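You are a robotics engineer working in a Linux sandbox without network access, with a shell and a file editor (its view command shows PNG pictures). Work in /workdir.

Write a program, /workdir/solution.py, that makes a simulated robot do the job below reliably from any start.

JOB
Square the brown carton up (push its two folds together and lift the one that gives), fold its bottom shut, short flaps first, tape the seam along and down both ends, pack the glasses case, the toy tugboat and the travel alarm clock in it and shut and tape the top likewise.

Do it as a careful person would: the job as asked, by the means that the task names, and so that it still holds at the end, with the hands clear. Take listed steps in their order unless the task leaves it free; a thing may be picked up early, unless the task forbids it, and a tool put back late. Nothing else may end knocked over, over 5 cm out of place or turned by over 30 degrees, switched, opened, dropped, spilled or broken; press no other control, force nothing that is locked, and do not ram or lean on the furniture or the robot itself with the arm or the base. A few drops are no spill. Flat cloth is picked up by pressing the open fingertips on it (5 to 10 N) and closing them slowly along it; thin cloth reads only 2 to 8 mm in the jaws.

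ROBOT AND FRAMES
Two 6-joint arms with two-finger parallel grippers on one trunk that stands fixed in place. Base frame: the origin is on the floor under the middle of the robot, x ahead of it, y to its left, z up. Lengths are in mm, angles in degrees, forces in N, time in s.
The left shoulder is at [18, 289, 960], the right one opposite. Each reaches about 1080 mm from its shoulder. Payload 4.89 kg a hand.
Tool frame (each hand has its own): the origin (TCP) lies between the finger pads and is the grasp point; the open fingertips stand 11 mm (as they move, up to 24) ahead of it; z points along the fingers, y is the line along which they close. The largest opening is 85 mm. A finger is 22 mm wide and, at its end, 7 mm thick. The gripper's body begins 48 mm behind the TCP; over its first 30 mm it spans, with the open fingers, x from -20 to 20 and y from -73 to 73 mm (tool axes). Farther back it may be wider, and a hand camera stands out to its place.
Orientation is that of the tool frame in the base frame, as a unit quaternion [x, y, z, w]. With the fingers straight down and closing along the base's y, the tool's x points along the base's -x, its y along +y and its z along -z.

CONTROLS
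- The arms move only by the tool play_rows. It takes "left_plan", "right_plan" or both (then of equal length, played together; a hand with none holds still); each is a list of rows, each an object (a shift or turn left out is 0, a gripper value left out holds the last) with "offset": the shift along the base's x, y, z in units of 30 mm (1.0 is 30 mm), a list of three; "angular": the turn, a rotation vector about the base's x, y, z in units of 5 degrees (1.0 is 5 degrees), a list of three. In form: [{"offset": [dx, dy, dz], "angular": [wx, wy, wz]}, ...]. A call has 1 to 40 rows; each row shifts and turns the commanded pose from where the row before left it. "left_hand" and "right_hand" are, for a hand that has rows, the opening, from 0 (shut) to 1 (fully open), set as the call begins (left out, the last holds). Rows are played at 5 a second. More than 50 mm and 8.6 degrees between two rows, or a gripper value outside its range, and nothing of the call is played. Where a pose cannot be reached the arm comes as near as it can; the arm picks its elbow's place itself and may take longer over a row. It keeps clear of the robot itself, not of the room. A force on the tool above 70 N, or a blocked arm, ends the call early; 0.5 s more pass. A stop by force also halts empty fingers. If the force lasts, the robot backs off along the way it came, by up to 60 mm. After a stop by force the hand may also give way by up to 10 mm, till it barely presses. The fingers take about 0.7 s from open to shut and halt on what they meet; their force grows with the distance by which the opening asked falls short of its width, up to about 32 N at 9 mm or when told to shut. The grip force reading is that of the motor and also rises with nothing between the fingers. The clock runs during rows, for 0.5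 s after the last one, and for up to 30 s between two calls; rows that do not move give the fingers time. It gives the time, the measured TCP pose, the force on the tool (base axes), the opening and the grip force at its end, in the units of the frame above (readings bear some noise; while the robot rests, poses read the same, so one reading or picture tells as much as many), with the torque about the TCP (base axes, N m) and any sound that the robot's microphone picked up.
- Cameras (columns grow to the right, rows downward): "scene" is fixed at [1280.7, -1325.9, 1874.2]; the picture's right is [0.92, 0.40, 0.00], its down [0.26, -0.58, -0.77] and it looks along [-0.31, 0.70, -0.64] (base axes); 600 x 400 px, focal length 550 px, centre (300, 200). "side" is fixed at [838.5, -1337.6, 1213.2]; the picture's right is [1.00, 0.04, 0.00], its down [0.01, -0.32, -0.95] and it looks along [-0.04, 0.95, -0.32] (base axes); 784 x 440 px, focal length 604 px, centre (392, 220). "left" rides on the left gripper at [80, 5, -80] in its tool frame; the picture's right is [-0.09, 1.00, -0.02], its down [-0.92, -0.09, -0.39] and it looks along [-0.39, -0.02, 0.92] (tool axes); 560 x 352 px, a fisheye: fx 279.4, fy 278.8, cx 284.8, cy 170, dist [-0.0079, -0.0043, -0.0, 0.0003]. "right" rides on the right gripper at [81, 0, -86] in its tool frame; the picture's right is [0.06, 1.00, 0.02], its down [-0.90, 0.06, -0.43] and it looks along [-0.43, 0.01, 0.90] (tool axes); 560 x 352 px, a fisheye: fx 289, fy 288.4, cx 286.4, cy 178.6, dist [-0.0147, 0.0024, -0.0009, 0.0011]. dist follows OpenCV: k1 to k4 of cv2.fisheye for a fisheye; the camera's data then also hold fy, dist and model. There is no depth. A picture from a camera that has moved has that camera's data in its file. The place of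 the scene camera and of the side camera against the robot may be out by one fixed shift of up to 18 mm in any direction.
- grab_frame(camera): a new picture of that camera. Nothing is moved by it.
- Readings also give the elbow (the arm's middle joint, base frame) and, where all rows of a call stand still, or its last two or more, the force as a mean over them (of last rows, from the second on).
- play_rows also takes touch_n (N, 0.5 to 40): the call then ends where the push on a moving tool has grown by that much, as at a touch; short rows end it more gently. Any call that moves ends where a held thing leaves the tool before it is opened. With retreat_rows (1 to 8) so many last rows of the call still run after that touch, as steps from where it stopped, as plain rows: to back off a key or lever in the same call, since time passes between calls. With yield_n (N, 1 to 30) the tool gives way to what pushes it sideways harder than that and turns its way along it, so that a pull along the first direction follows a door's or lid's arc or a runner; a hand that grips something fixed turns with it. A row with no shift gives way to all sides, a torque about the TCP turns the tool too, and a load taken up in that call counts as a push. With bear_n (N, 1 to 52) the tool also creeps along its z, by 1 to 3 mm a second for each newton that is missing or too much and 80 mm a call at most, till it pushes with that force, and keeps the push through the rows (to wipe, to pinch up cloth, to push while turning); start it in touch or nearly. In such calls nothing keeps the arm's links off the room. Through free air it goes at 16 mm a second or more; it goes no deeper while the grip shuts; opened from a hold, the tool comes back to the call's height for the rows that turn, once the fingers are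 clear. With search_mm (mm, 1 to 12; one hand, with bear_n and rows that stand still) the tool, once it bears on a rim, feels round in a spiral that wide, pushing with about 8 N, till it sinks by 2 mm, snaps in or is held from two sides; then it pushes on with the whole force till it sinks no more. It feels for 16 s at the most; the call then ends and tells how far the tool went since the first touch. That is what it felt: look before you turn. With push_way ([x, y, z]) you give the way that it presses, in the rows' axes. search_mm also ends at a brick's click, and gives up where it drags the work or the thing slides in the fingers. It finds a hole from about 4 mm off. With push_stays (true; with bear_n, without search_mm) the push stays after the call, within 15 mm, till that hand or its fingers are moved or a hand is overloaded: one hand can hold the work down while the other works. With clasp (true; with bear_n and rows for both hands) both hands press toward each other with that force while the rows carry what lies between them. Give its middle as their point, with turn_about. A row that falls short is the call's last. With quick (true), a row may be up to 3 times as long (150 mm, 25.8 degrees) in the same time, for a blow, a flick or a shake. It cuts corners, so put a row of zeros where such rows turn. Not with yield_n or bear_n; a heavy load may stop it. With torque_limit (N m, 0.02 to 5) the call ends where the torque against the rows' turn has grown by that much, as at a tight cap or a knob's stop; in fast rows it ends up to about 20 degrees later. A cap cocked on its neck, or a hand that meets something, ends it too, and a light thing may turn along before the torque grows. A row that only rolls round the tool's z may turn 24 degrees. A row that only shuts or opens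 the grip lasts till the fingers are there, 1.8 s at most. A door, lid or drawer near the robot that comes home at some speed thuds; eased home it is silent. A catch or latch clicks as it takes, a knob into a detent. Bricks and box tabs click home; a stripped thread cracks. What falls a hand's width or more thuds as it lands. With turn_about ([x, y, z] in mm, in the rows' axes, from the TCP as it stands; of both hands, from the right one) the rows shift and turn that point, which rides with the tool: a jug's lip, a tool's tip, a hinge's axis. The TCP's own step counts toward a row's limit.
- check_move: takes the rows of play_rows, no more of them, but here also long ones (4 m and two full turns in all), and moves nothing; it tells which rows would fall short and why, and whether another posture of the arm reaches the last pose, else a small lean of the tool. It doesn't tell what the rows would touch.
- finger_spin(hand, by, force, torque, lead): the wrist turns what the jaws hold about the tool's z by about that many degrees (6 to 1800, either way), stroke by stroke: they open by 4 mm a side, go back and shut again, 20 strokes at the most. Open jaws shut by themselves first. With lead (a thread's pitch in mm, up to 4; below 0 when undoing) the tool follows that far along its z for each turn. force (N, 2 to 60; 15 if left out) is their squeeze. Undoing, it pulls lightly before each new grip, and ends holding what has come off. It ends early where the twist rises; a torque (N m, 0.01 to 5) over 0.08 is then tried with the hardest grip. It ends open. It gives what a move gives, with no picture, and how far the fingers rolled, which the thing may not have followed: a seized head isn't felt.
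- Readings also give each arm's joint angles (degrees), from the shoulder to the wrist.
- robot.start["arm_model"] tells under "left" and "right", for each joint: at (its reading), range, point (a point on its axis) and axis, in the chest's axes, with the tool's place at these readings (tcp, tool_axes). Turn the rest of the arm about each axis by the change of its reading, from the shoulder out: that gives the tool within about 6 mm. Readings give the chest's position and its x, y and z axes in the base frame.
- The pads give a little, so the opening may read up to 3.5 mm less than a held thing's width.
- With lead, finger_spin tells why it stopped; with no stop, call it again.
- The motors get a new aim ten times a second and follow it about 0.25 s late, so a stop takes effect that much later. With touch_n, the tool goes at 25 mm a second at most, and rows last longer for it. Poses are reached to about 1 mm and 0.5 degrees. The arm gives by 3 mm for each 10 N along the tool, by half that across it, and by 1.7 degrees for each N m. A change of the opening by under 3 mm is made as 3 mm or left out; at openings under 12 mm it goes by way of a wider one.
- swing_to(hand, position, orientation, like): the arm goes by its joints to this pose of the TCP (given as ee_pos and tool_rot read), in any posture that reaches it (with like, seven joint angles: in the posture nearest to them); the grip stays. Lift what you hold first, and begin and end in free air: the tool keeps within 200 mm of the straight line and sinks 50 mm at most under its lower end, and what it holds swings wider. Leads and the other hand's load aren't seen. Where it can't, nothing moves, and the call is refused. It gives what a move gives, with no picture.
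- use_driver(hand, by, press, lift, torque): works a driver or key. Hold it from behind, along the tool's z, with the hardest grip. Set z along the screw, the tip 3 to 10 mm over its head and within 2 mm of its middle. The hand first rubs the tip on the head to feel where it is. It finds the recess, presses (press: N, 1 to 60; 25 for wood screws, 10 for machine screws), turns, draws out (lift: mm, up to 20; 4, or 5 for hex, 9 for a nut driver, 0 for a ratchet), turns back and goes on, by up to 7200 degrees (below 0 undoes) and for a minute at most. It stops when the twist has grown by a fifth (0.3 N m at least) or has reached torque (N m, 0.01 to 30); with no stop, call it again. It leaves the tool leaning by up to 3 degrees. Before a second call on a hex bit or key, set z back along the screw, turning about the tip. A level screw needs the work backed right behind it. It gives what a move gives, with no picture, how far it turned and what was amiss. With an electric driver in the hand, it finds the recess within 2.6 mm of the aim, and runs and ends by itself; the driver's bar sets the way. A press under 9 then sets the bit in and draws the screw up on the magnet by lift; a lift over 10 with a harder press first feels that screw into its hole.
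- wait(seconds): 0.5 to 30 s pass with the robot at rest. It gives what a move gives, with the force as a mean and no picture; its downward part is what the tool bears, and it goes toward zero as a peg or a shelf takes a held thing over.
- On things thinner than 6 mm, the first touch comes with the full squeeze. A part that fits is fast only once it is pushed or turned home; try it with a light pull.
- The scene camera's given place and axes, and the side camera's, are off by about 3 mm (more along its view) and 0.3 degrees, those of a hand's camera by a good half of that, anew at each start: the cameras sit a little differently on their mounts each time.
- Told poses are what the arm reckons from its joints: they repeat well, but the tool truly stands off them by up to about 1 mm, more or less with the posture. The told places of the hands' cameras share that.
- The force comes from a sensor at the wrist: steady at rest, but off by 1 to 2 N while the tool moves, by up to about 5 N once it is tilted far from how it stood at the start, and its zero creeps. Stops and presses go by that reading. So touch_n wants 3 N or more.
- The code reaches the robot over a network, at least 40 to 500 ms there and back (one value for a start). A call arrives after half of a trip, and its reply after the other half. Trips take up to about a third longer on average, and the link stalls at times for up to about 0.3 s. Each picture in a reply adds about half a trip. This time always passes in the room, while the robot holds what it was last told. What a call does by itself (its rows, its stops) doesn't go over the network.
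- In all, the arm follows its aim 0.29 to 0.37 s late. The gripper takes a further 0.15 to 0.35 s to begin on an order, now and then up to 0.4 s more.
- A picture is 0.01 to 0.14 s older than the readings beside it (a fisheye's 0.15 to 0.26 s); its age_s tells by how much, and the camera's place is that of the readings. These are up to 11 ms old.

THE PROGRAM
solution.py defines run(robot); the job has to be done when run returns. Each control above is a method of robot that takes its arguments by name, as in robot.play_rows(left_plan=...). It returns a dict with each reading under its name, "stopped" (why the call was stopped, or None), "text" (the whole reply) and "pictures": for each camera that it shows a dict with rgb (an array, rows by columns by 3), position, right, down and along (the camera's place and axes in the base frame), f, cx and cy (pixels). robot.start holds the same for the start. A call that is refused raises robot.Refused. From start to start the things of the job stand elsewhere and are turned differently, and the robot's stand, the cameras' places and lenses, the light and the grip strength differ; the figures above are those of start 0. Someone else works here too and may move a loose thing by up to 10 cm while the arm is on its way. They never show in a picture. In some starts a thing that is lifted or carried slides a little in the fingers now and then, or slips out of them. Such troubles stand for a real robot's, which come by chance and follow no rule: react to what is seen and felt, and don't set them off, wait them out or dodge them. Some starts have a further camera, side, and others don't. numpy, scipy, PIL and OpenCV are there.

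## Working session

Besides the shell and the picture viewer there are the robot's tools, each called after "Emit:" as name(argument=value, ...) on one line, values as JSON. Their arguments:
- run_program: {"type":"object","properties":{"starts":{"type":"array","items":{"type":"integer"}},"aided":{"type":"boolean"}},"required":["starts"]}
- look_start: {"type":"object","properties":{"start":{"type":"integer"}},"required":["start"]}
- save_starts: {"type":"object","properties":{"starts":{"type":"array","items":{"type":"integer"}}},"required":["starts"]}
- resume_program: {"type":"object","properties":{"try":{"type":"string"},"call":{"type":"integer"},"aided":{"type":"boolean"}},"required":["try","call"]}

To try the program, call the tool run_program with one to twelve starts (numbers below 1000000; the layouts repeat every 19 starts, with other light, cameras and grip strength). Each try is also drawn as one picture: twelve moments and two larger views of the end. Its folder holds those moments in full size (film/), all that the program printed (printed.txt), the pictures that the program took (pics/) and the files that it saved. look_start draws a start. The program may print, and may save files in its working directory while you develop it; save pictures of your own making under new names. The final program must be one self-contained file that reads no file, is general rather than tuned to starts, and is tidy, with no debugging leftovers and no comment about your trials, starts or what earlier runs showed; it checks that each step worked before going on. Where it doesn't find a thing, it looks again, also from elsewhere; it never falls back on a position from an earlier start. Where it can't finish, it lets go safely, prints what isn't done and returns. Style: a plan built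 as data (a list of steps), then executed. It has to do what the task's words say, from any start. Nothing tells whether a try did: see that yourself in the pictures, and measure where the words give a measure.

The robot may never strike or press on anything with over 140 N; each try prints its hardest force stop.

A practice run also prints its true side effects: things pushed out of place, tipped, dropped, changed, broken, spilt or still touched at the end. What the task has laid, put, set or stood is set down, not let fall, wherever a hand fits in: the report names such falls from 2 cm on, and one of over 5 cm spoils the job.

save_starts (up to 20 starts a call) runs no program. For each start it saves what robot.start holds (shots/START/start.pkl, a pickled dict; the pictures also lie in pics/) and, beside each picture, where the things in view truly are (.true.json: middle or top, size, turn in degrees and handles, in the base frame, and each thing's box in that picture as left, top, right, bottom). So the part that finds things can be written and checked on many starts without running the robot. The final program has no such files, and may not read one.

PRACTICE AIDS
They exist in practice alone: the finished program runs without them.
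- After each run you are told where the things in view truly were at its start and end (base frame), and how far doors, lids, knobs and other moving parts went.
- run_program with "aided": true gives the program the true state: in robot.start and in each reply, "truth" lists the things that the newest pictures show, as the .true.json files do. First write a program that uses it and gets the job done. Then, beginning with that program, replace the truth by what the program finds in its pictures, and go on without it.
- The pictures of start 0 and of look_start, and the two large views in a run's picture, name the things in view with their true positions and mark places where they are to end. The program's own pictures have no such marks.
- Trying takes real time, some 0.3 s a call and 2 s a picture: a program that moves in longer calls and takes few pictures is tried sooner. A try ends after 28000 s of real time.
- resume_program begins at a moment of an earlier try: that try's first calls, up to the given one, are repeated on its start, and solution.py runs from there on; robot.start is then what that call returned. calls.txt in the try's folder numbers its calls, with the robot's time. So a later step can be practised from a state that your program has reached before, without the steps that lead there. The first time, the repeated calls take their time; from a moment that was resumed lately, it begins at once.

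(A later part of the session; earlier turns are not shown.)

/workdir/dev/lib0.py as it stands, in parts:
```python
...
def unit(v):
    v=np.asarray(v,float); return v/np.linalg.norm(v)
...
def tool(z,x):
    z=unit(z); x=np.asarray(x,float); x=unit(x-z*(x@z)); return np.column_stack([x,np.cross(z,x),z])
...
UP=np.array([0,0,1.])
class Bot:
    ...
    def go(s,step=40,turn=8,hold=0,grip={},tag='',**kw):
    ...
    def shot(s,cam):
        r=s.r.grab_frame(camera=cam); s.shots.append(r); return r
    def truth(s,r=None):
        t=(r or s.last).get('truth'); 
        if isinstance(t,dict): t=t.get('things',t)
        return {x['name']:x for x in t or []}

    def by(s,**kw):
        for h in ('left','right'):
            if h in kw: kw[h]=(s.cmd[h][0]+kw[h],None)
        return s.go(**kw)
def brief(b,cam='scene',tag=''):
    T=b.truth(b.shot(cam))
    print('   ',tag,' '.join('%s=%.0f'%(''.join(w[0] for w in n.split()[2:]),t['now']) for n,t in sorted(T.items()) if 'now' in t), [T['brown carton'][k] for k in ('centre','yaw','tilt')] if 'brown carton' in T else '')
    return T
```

View /workdir/tmp/a.png

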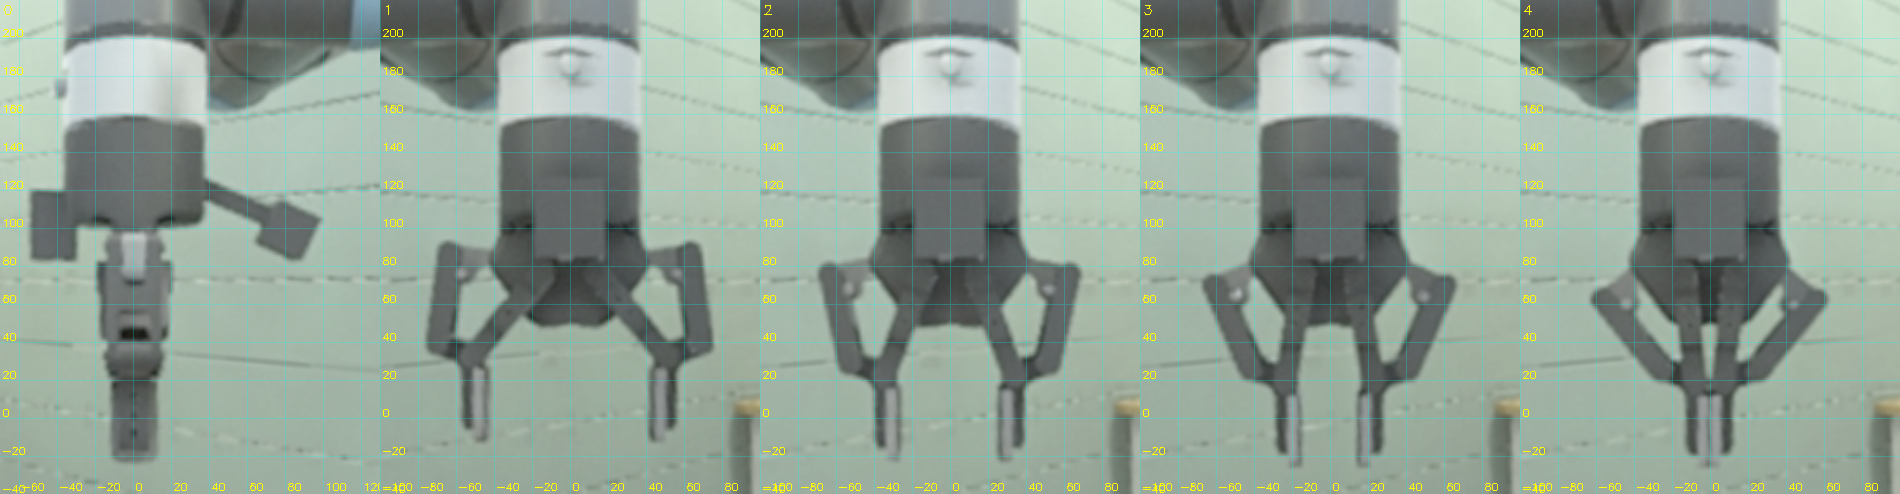

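```bash
cd /workdir && ls dev runs && cat dev/lib0.py
```

```text
dev:
e1.py
e2.py
e3.py
e4.py
e5.py
e6.py
e7.py
lib0.py
sq.py
turn.py

runs:
002_start4
003_start4
004_start4
005_start4
006_start4
007_start4
009_start4
010_start4
011_start4
012_start4
import math, json, pickle
import numpy as np
import cv2
from scipy.spatial.transform import Rotation as Rot

def unit(v):
    v=np.asarray(v,float); return v/np.linalg.norm(v)
def rot(axis,deg):
    return Rot.from_rotvec(unit(axis)*math.radians(deg)).as_matrix()
def tool(z,x):
    z=unit(z); x=np.asarray(x,float); x=unit(x-z*(x@z)); return np.column_stack([x,np.cross(z,x),z])
def tool_zy(z,y):
    z=unit(z); y=np.asarray(y,float); y=unit(y-z*(y@z)); return np.column_stack([np.cross(y,z),y,z])
UP=np.array([0,0,1.])
class Bot:
    def __init__(s,robot):
        s.r=robot; s.last=robot.start; s.n=0; s.shots=[]; s.cmd={h:(s.pos(h),s.R(h)) for h in ('left','right')}; s.quiet=False
    def pos(s,h): return np.array(s.last[h+'_ee_pos'],float)
    def R(s,h): return Rot.from_quat(s.last[h+'_tool_rot']).as_matrix()
    def F(s,h): return np.array(s.last[h+'_contact_force'],float)
    def rows(s,p0,R0,way):
        out=[]
        for p,R in way:
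            out.append({'offset':list((p-p0)/30.),'angular':list(np.degrees(Rot.from_matrix(R@R0.T).as_rotvec())/5.)})
            p0,R0=p,R
        return out
    def line(s,p0,R0,p1,R1,n):
        rv=Rot.from_matrix(R1@R0.T).as_rotvec()
        return [(p0+(p1-p0)*k/n,Rot.from_rotvec(rv*k/n).as_matrix()@R0) for k in range(1,n+1)]
    def go(s,step=40,turn=8,hold=0,grip={},tag='',**kw):
        T={h:kw.pop(h) for h in ('left','right') if h in kw}
        T={h:(v if isinstance(v,list) else [v]) for h,v in T.items()}
        cur={h:s.cmd[h] for h in T}; ways={h:[] for h in T}; st=dict(cur)
        for i in range(len(next(iter(T.values())))):
            n=1
            for h in T:
                p,R=T[h][i]; p=np.asarray(p,float); R=cur[h][1] if R is None else R
                n=max(n,math.ceil(np.linalg.norm(p-cur[h][0])/step),math.ceil(np.degrees(Rot.from_matrix(R@cur[h][1].T).magnitude())/turn))
            for h in T:
                p,R=T[h][i]; p=np.asarray(p,float); R=cur[h][1] if R is None else R
                ways[h]+=s.line(*cur[h],p,R,n); cur[h]=(p,R)
        ways={h:ways[h]+[cur[h]]*hold for h in T}
        import re
        while len(next(iter(ways.values()))):
            args={h+'_plan':s.rows(*s.cmd[h],ways[h][:40]) for h in T}
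            args.update({h+'_hand':g for h,g in grip.items()})
            s.last=s.r.play_rows(**args,**kw); why=s.last['stopped']
            if not why:
                for h in T: s.cmd[h]=ways[h][:40][-1]; ways[h]=ways[h][40:]
                continue
            for h in T: s.cmd[h]=(s.pos(h),s.R(h))
            if 'held thing left' not in why: break
            print('   (cont)',why[:50])
            k=max(0,int(re.search(r'row (\d+)',why).group(1))-1)
            for h in T:
                w=ways[h][k:] or ways[h][-1:]; ways[h]=s.line(*s.cmd[h],*w[0],3)+w[1:]
        if tag or not s.quiet: s.say(tag,T)
        return s.last['stopped']
    def say(s,tag,hands=('left','right')):
        L=s.last
        print(tag,'t=%.1f'%L['time'],' | '.join('%s p%s F%s M%s o%.1f'%(h[0],L[h+'_ee_pos'],L[h+'_contact_force'],L[h+'_moment'],L[h+'_opening']) for h in hands),(L['stopped'] or '')[:70])
    def grip(s,n=2,**g):
        s.last=s.r.play_rows(**{h+'_plan':[{}]*n for h in g},**{h+'_hand':v for h,v in g.items()}); s.say('grip',g)
    def swing(s,h,p,R,like=None):
        kw={} if like is None else {'like':like}
        s.last=s.r.swing_to(hand=h,position=[float(v) for v in p],orientation=[float(v) for v in Rot.from_matrix(R).as_quat()],**kw); s.cmd[h]=(s.pos(h),s.R(h)); s.say('swing',[h])
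    def shot(s,cam):
        r=s.r.grab_frame(camera=cam); s.shots.append(r); return r
    def truth(s,r=None):
        t=(r or s.last).get('truth'); 
        if isinstance(t,dict): t=t.get('things',t)
        return {x['name']:x for x in t or []}

    def by(s,**kw):
        for h in ('left','right'):
            if h in kw: kw[h]=(s.cmd[h][0]+kw[h],None)
        return s.go(**kw)
def brief(b,cam='scene',tag=''):
    T=b.truth(b.shot(cam))
    print('   ',tag,' '.join('%s=%.0f'%(''.join(w[0] for w in n.split()[2:]),t['now']) for n,t in sorted(T.items()) if 'now' in t), [T['brown carton'][k] for k in ('centre','yaw','tilt')] if 'brown carton' in T else '')
    return T
```

```bash
cd /workdir && cat dev/sq.py dev/turn.py dev/e6.py cam.py mont.py; cat runs/011_start4/calls.txt | tail -50
```

```text
z0=716
def frame(T):
    g=T['brown carton']; c=np.array(g['centre']); a=math.radians(g['yaw']); u=np.array([math.cos(a),math.sin(a),0]); v=np.cross(UP,u); c[2]=z0
    return c,u,v
def square(b,tops=(145,)):
    c,u,v=frame(b.truth())
    def P(a,z,w=0): return c+u*a+v*w+UP*z
    tip=np.array([-11,0,21.])
    def L(a,z,t=0):
        R=rot(v,-t)@tool(-UP,-u); return (P(a,z+22*math.sin(math.radians(t)))-R@tip,R)
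    def R(a,z,t=0,up=0):
        R=rot(v,t)@tool(-UP,u); return (P(a,z)-R@(tip-[0,0,up]),R)
    b.go(left=L(-118,40),right=R(268,40),grip={'left':0.6,'right':0.6})
    b.go(left=L(-118,1),right=R(268,1),step=10,hold=2)
    b.go(left=L(-104,1),right=R(254,1),step=3,hold=2)
    d=(40-b.F('right')@u)/6.4
    b.go(left=L(-104+d,1),right=R(254-d,1),step=2,hold=2,tag='push')
    pre0=6+d
    def arc(th,pre=0):
        t=math.radians(th); lam=np.interp(th,[40,90],[0,-15]); up=np.interp(th,[10,50],[7.7,20]); r=150
        if th>90-lam: r-=up; up=0
        return R(110+r*math.cos(t)+3.5*math.sin(t)-pre,3.5+r*math.sin(t)-3.5*math.cos(t)*min(1,th/40),lam,up)
    ths=[3,4,6,8,10,13,16,20]; pre=pre0*np.array([1,1,1,.9,.7,.5,.35,.2])
    b.go(left=[L(-110+p,1) for p in pre],right=[arc(t,p) for t,p in zip(ths,pre)],hold=2,tag='20'); brief(b)
    ths=range(25,61,5)
    b.go(left=[L(-108,1,np.interp(t,[20,80],[0,35])) for t in ths],right=[arc(t) for t in ths],hold=2,tag='60'); brief(b)
    ths=range(65,111,5)
    b.go(left=[L(-108,1,np.interp(t,[20,80],[0,35])) for t in ths],right=[arc(t) for t in ths],hold=2,tag='110'); brief(b)
    b.go(left=[L(-140,3,35),L(-300,30,35)],step=20,hold=2); b.say('left off'); brief(b)
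    for top in tops:
        b.go(right=[arc(t) for t in np.linspace(110,top,8)],hold=10,tag=str(top)); brief(b)
        b.go(right=[arc(t) for t in np.linspace(top,60,15)],hold=2,tag='back')
        b.by(right=u*30+UP*15,step=5); T=brief(b)
        if top<tops[-1]: b.go(right=[arc(t) for t in (85,90,95,100,105)],step=5)
    return T
def turn(b,c,u,h0,h1,deg,lean=60,squeeze=4,zc=None,spread=0.6,along=None):
    # c: centre of the box on the table; h0,h1 centre heights before/after; rotate about u by deg
    v=np.cross(UP,u); C=np.array([c[0],c[1],z0+h0])
    def pose(side,ang,out,z):
        Rr=rot(u,ang-deg/2); sl,cl=math.sin(math.radians(lean)),math.cos(math.radians(lean))
        zt=-side*u*sl-UP*cl
        R=Rr@tool(zt,UP*sl-side*u*cl)
        tip=np.array([11 if lean<89 else 0,0,21.])
        return (np.array([c[0],c[1],z0+z])+side*u*(113.5+out)-R@tip,R)
    b.go(left=pose(-1,0,60,h0+130),right=pose(1,0,60,h0+130),grip={'left':spread,'right':spread})
    b.go(left=pose(-1,0,25,h0),right=pose(1,0,25,h0),hold=2,tag='beside')
    b.go(left=pose(-1,0,0,h0),right=pose(1,0,0,h0),step=5,hold=2,tag='touch')
    b.go(left=pose(-1,0,-squeeze,h0),right=pose(1,0,-squeeze,h0),step=2,hold=2,tag='clasp'); brief(b)
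    up=165
    b.go(left=pose(-1,0,-squeeze,up),right=pose(1,0,-squeeze,up),step=20,hold=2,tag='lift'); brief(b)
    A=np.linspace(0,deg,int(abs(deg)/6)+1)[1:]
    b.go(left=[pose(-1,a,-squeeze,up) for a in A],right=[pose(1,a,-squeeze,up) for a in A],hold=2,tag='turned'); brief(b)
    b.go(left=pose(-1,deg,-squeeze,h1),right=pose(1,deg,-squeeze,h1),step=8,hold=2,tag='down'); brief(b)
    b.go(left=pose(-1,deg,30,h1),right=pose(1,deg,30,h1),step=5,hold=2,tag='off')
    b.go(left=pose(-1,deg,80,h1+150),right=pose(1,deg,80,h1+150),hold=2); return brief(b)
def run(robot):
    b=Bot(robot); b.quiet=True
    T=square(b,(137,)); b.quiet=False
    b.by(right=UP*120)
    c,u,v=frame(T)
    c=(np.array(T['brown carton']['centre'])+np.array(T['brown carton back wall']['centre']))/2
    turn(b,c,u,78,123,-90,lean=55)
import numpy as np, cv2, json
def load(path):
    c=json.load(open(path.replace('.png','.json'))); c={k:(np.array(v) if isinstance(v,list) else v) for k,v in c.items()}
    c['rgb']=cv2.imread(path)[:,:,::-1].copy(); return c
def project(c,P):
    d=np.asarray(P,float)-c['position']; x,y,z=d@c['right'],d@c['down'],d@c['along']
    if c.get('model')=='fisheye':
        r=np.hypot(x,y)+1e-9; th=np.arctan2(r,z); k=c['dist']; t=th*(1+k[0]*th**2+k[1]*th**4+k[2]*th**6+k[3]*th**8)
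        return np.stack([c['cx']+c['f']*t*x/r,c['cy']+c['fy']*t*y/r],-1)
    return np.stack([c['cx']+c['f']*x/z,c['cy']+c['f']*y/z],-1)
def ray(c,uv):
    uv=np.asarray(uv,float); a=(uv[...,0]-c['cx'])/c['f']; b=(uv[...,1]-c['cy'])/c.get('fy',c['f'])
    if c.get('model')=='fisheye':
        t=np.hypot(a,b)+1e-9; th=t.copy(); k=c['dist']
        for _ in range(8): th=t/(1+k[0]*th**2+k[1]*th**4+k[2]*th**6+k[3]*th**8)
        a,b,z=np.sin(th)*a/t,np.sin(th)*b/t,np.cos(th)
    else: z=np.ones_like(a)
    d=a[...,None]*c['right']+b[...,None]*c['down']+z[...,None]*c['along']
    return d/np.linalg.norm(d,axis=-1,keepdims=True)
def onz(c,uv,z):
    d=ray(c,uv); return c['position']+d*((z-c['position'][2])/d[...,2])[...,None]
def ortho(c,o,u,v,ur,vr,s=1.0,grid=0):
    U,V=np.meshgrid(np.arange(ur[0],ur[1],1/s),np.arange(vr[1],vr[0],-1/s))
    P=np.asarray(o)+U[...,None]*u+V[...,None]*v
    m=project(c,P).astype(np.float32)-0.5
    im=cv2.remap(np.ascontiguousarray(c['rgb'][:,:,::-1]),m[...,0],m[...,1],cv2.INTER_CUBIC)
    if grid:
        ov=im.copy()
        for a in range(int(np.ceil(ur[0]/grid)*grid),int(ur[1]),grid):
            x=int((a-ur[0])*s); cv2.line(ov,(x,0),(x,9999),(255,255,0),1); cv2.putText(im,str(a),(x+2,im.shape[0]-4),0,0.35,(0,255,255),1);cv2.putText(ov,str(a),(x+2,im.shape[0]-4),0,0.35,(0,255,255),1)
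        for a in range(int(np.ceil(vr[0]/grid)*grid),int(vr[1]),grid):
            y=int((vr[1]-a)*s); cv2.line(ov,(0,y),(9999,y),(255,255,0),1); cv2.putText(im,str(a),(2,y-2),0,0.35,(0,255,255),1);cv2.putText(ov,str(a),(2,y-2),0,0.35,(0,255,255),1)
        im=cv2.addWeighted(im,0.75,ov,0.25,0)
    return im
import sys,cv2,numpy as np
def mont(files,cols,out,scale=1.0,labels=None):
    ims=[cv2.imread(f) if isinstance(f,str) else f for f in files]
    ims=[cv2.resize(i,None,fx=scale,fy=scale,interpolation=cv2.INTER_CUBIC if scale>1 else cv2.INTER_AREA) for i in ims]
    h=max(i.shape[0] for i in ims);w=max(i.shape[1] for i in ims)
    rows=(len(ims)+cols-1)//cols
    M=np.zeros((rows*h,cols*w,3),np.uint8)
    for k,i in enumerate(ims):
        r,c=divmod(k,cols);M[r*h:r*h+i.shape[0],c*w:c*w+i.shape[1]]=i
        t=labels[k] if labels else (files[k][-22:] if isinstance(files[k],str) else str(k))
        cv2.putText(M,t,(c*w+3,r*h+14),0,0.45,(0,255,255),1)
    cv2.imwrite(out,M)
if __name__=='__main__':
    mont(sys.argv[4:],int(sys.argv[2]),sys.argv[1],float(sys.argv[3]))
1 3.1 s play_rows
2 5.0 s play_rows
3 7.0 s play_rows
4 8.5 s play_rows
5 11.2 s play_rows
6 11.3 s grab_frame
7 14.6 s play_rows
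8 14.7 s grab_frame
9 17.9 s play_rows
10 18.0 s grab_frame
11 21.3 s play_rows
12 21.4 s grab_frame
13 25.7 s play_rows
14 25.8 s grab_frame
15 27.2 s play_rows
16 31.1 s play_rows
17 33.2 s play_rows
18 33.3 s grab_frame
19 34.6 s play_rows
20 39.5 s play_rows
21 41.4 s play_rows
22 43.7 s play_rows
23 45.4 s play_rows
24 45.5 s grab_frame
25 47.6 s play_rows
26 47.7 s grab_frame
27 51.8 s play_rows
28 51.9 s grab_frame
29 54.3 s play_rows
30 54.4 s grab_frame
31 55.5 s play_rows
32 57.8 s play_rows
33 59.7 s play_rows
34 59.8 s grab_frame
```

```bash
cd /workdir && ls runs/011_start4 runs/011_start4/pics runs/011_start4/film; tail -20 runs/011_start4/printed.txt; python3 mont.py /tmp/a.png 2 1.3 start0/pics/000_scene.png shots/4/pics/000_scene.png $(ls runs/011_start4/pics/*scene.png | tail -1) shots/7/pics/000_scene.png
```

```text
runs/011_start4:
calls.txt
film
film.png
pics
printed.txt
solution.py

runs/011_start4/film:
00_0s.png
01_11s.png
02_15s.png
03_21s.png
04_26s.png
05_33s.png
06_40s.png
07_45s.png
08_48s.png
09_54s.png
10_60s.png
11_60s.png

runs/011_start4/pics:
000_left.json
000_left.png
000_right.json
000_right.png
000_scene.json
000_scene.png
000_side.json
000_side.png
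007_scene.json
007_scene.png
009_scene.json
009_scene.png
011_scene.json
011_scene.png
013_scene.json
013_scene.png
015_scene.json
015_scene.png
020_scene.json
020_scene.png
028_scene.json
028_scene.png
030_scene.json
030_scene.png
032_scene.json
032_scene.png
034_scene.json
034_scene.png
039_scene.json
039_scene.png
     bbf=0 btf=0 bw=45 fbf=0 ftf=0 lbf=-0 ltf=0 lw=135 rbf=-0 rtf=-0 rw=135 [[579.0, -8.0, 718.0], -94.0, 0]
   (cont) stopped in row 4 (right hand): the held thing left
back t=31.1 r p[563.4, -204.5, 849.9] F[0.0, -0.3, 0.0] M[0.04, 0.01, 0.0] o51.1 
     bbf=0 btf=0 bw=94 lbf=-0 ltf=0 lw=86 rbf=-0 rtf=-0 rw=86 [[580.0, -5.0, 718.0], -94.0, 0]
 t=34.6 r p[560.5, -234.8, 984.6] F[0.3, -0.1, -1.2] M[-0.01, 0.05, -0.02] o51.1 
 t=39.5 l p[591.0, 185.0, 926.7] F[-0.9, 1.0, -0.9] M[-0.15, -0.12, 0.06] o51.1 | r p[563.0, -206.5, 926.2] F[-7.3, -1.0, 2.5] M[-0.2, -0.25, -0.79] o51.1 
beside t=41.4 l p[587.9, 150.7, 795.7] F[-0.9, 0.7, -0.6] M[-0.08, -0.1, 0.09] o51.1 | r p[565.1, -171.8, 795.9] F[-7.3, -0.8, 2.2] M[-0.17, -0.26, -0.8] o51.1 
touch t=43.7 l p[586.0, 125.9, 796.5] F[-0.6, 2.6, -1.2] M[-0.14, -0.08, 0.01] o51.1 | r p[568.0, -148.0, 798.5] F[-7.2, -2.2, 1.5] M[-0.11, -0.28, -0.83] o51.1 
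clasp t=45.4 l p[585.7, 124.8, 797.2] F[-0.1, 11.8, -1.6] M[-0.08, -0.09, 0.03] o51.7 | r p[567.9, -147.2, 798.2] F[-8.3, -11.8, 2.3] M[-0.15, -0.31, -0.83] o51.7 
     bbf=0 btf=0 bw=90 fbf=0 ftf=0 lbf=-0 ltf=0 lw=90 rbf=-0 rtf=-0 rw=90 [[579.0, -11.0, 718.0], -94.0, 0]
lift t=47.6 l p[586.4, 125.4, 883.3] F[-0.3, 11.7, -2.0] M[-0.15, -0.15, 0.08] o51.7 | r p[567.3, -146.5, 882.9] F[-8.3, -11.2, 1.1] M[-0.19, -0.33, -0.87] o51.7 
     bbf=0 btf=0 bw=90 fbf=0 ftf=0 lbf=-0 ltf=0 lw=90 rbf=-0 rtf=-0 rw=90 [[579.0, -10.0, 803.0], -94.0, 1]
turned t=51.8 l p[591.1, 125.7, 883.6] F[-2.0, 12.8, 0.0] M[0.0, -0.31, 0.41] o51.7 | r p[572.0, -146.4, 882.9] F[-5.6, -8.9, 1.1] M[-0.34, -0.28, -0.51] o52.0 
     bbf=0 btf=0 bw=90 fbf=0 ftf=0 lbf=-0 ltf=0 lw=90 rbf=-0 rtf=-0 rw=90 [[502.0, -5.0, 882.0], -94.0, 90]
down t=54.3 l p[590.8, 125.4, 841.9] F[-2.4, 12.9, 1.1] M[-0.06, -0.43, 0.47] o52.0 | r p[572.4, -146.4, 842.2] F[-5.4, -9.2, 4.8] M[-0.29, -0.4, -0.52] o52.0 
     bbf=0 btf=1 bw=90 fbf=0 ftf=0 lbf=-0 ltf=0 lw=90 rbf=-0 rtf=-0 rw=90 [[502.0, -5.0, 840.0], -94.0, 90]
   (cont) stopped in row 4 (right hand): the held thing left
off t=57.8 l p[592.9, 155.8, 840.8] F[-3.0, 2.1, 0.4] M[-0.02, -0.29, 0.44] o51.1 | r p[570.2, -176.6, 840.8] F[-4.8, 1.7, 1.3] M[-0.26, -0.3, -0.53] o51.1 
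 t=59.7 l p[596.7, 206.1, 991.0] F[-2.9, 1.9, 0.2] M[-0.05, -0.26, 0.44] o51.1 | r p[566.5, -226.7, 991.3] F[-5.0, 2.1, 1.8] M[-0.34, -0.33, -0.53] o51.1 
     bbf=0 btf=1 bw=90 fbf=0 lbf=-0 ltf=0 lw=90 rbf=-0 rtf=-0 rw=90 [[502.0, -5.0, 840.0], -94.0, 90]
```

View /tmp/a.png

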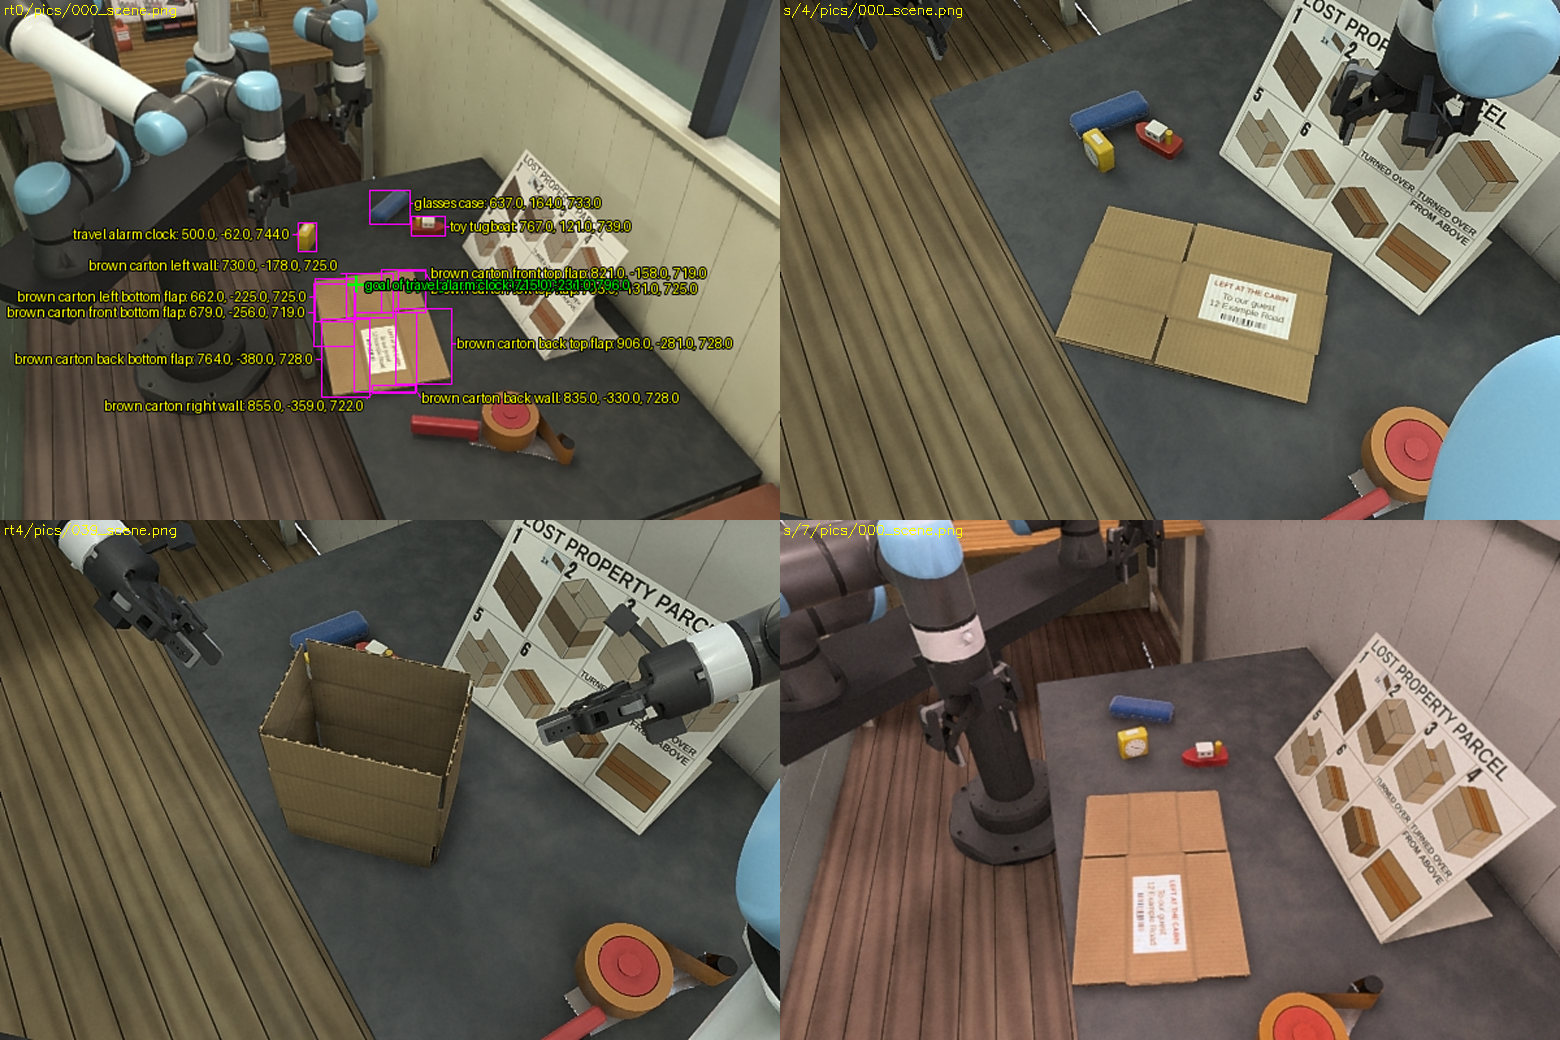

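```bash
cd /workdir
cat > dev/e8.py <<'E'
def run(robot):
    b=Bot(robot); b.quiet=False
    T=b.truth(b.shot('scene'))
    for n,t in T.items(): print(n,{k:v for k,v in t.items() if k not in('name','box')})
    c=np.array([578.,-11,716]); a=math.radians(-94); u=np.array([math.cos(a),math.sin(a),0]); v=np.cross(UP,u)
    def S(side,ang,r=55,lean=20,off=0):
        out=side*u; t=math.radians(ang); l=math.radians(lean)
        n=out*math.cos(t)+UP*math.sin(t); d=-out*math.sin(t)+UP*math.cos(t)
        R=tool(-(out*math.sin(l)+UP*math.cos(l)),out)
        x=-11 if ang+lean<90 else 11
        p=c+out*110+UP*169+d*r+n*(2+off)
        return (p-R@np.array([np.interp(ang+lean,[60,120],[-11,11]),0,24.5]),R)
    b.go(left=S(-1,0,off=40),right=S(1,0,off=40),grip={'left':0,'right':0},hold=2)
    for lo,hi in((0,30),(30,60),(60,90),(90,115),(115,135)):
        A=np.linspace(lo,hi,5)
        b.go(left=[S(-1,a) for a in A],right=[S(1,a) for a in A],hold=2,step=8,tag=str(hi)); brief(b)
    A=np.linspace(135,60,10)
    b.go(left=[S(-1,a) for a in A],right=[S(1,a) for a in A],hold=2,step=8,tag='back'); brief(b)
    b.by(left=UP*100-u*40,right=UP*100+u*40); brief(b)
    def Lg(side,ang,r=55,lean=20,off=0):
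        # side -1: left hand takes the far (+v) flap
        out=-side*v; t=math.radians(ang); l=math.radians(lean)
        n=out*math.cos(t)+UP*math.sin(t); d=-out*math.sin(t)+UP*math.cos(t)
        back=unit(UP+side*u*0.6+out*0.35)
        R=tool(-back,side*u)
        p=c+out*75+UP*172+d*r+n*(2+off+np.interp(ang,[0,90],[8,6]))
        return (p-R@np.array([0,0,24.5]),R)
    b.go(left=[(Lg(-1,0,off=30)[0]+UP*60,Lg(-1,0)[1]),Lg(-1,0,off=30)],right=[(Lg(1,0,off=30)[0]+UP*60,Lg(1,0)[1]),Lg(1,0,off=30)],hold=2); brief(b)
    for lo,hi in((0,30),(30,60),(60,90),(90,97)):
        A=np.linspace(lo,hi,5)
        b.go(left=[Lg(-1,a,r=50) for a in A],right=[Lg(1,a,r=50) for a in A],hold=2,step=8,tag=str(hi)); brief(b)
    A=np.linspace(97,10,10)
    b.go(left=[Lg(-1,a,r=50) for a in A],right=[Lg(1,a,r=50) for a in A],hold=2,step=8,tag='back'); brief(b)
    b.by(left=UP*100-u*60,right=UP*100+u*60); brief(b)
    b.last=b.r.wait(seconds=20); brief(b)
E
cat dev/lib0.py dev/e8.py > solution.py
```

```text
(no output)
```

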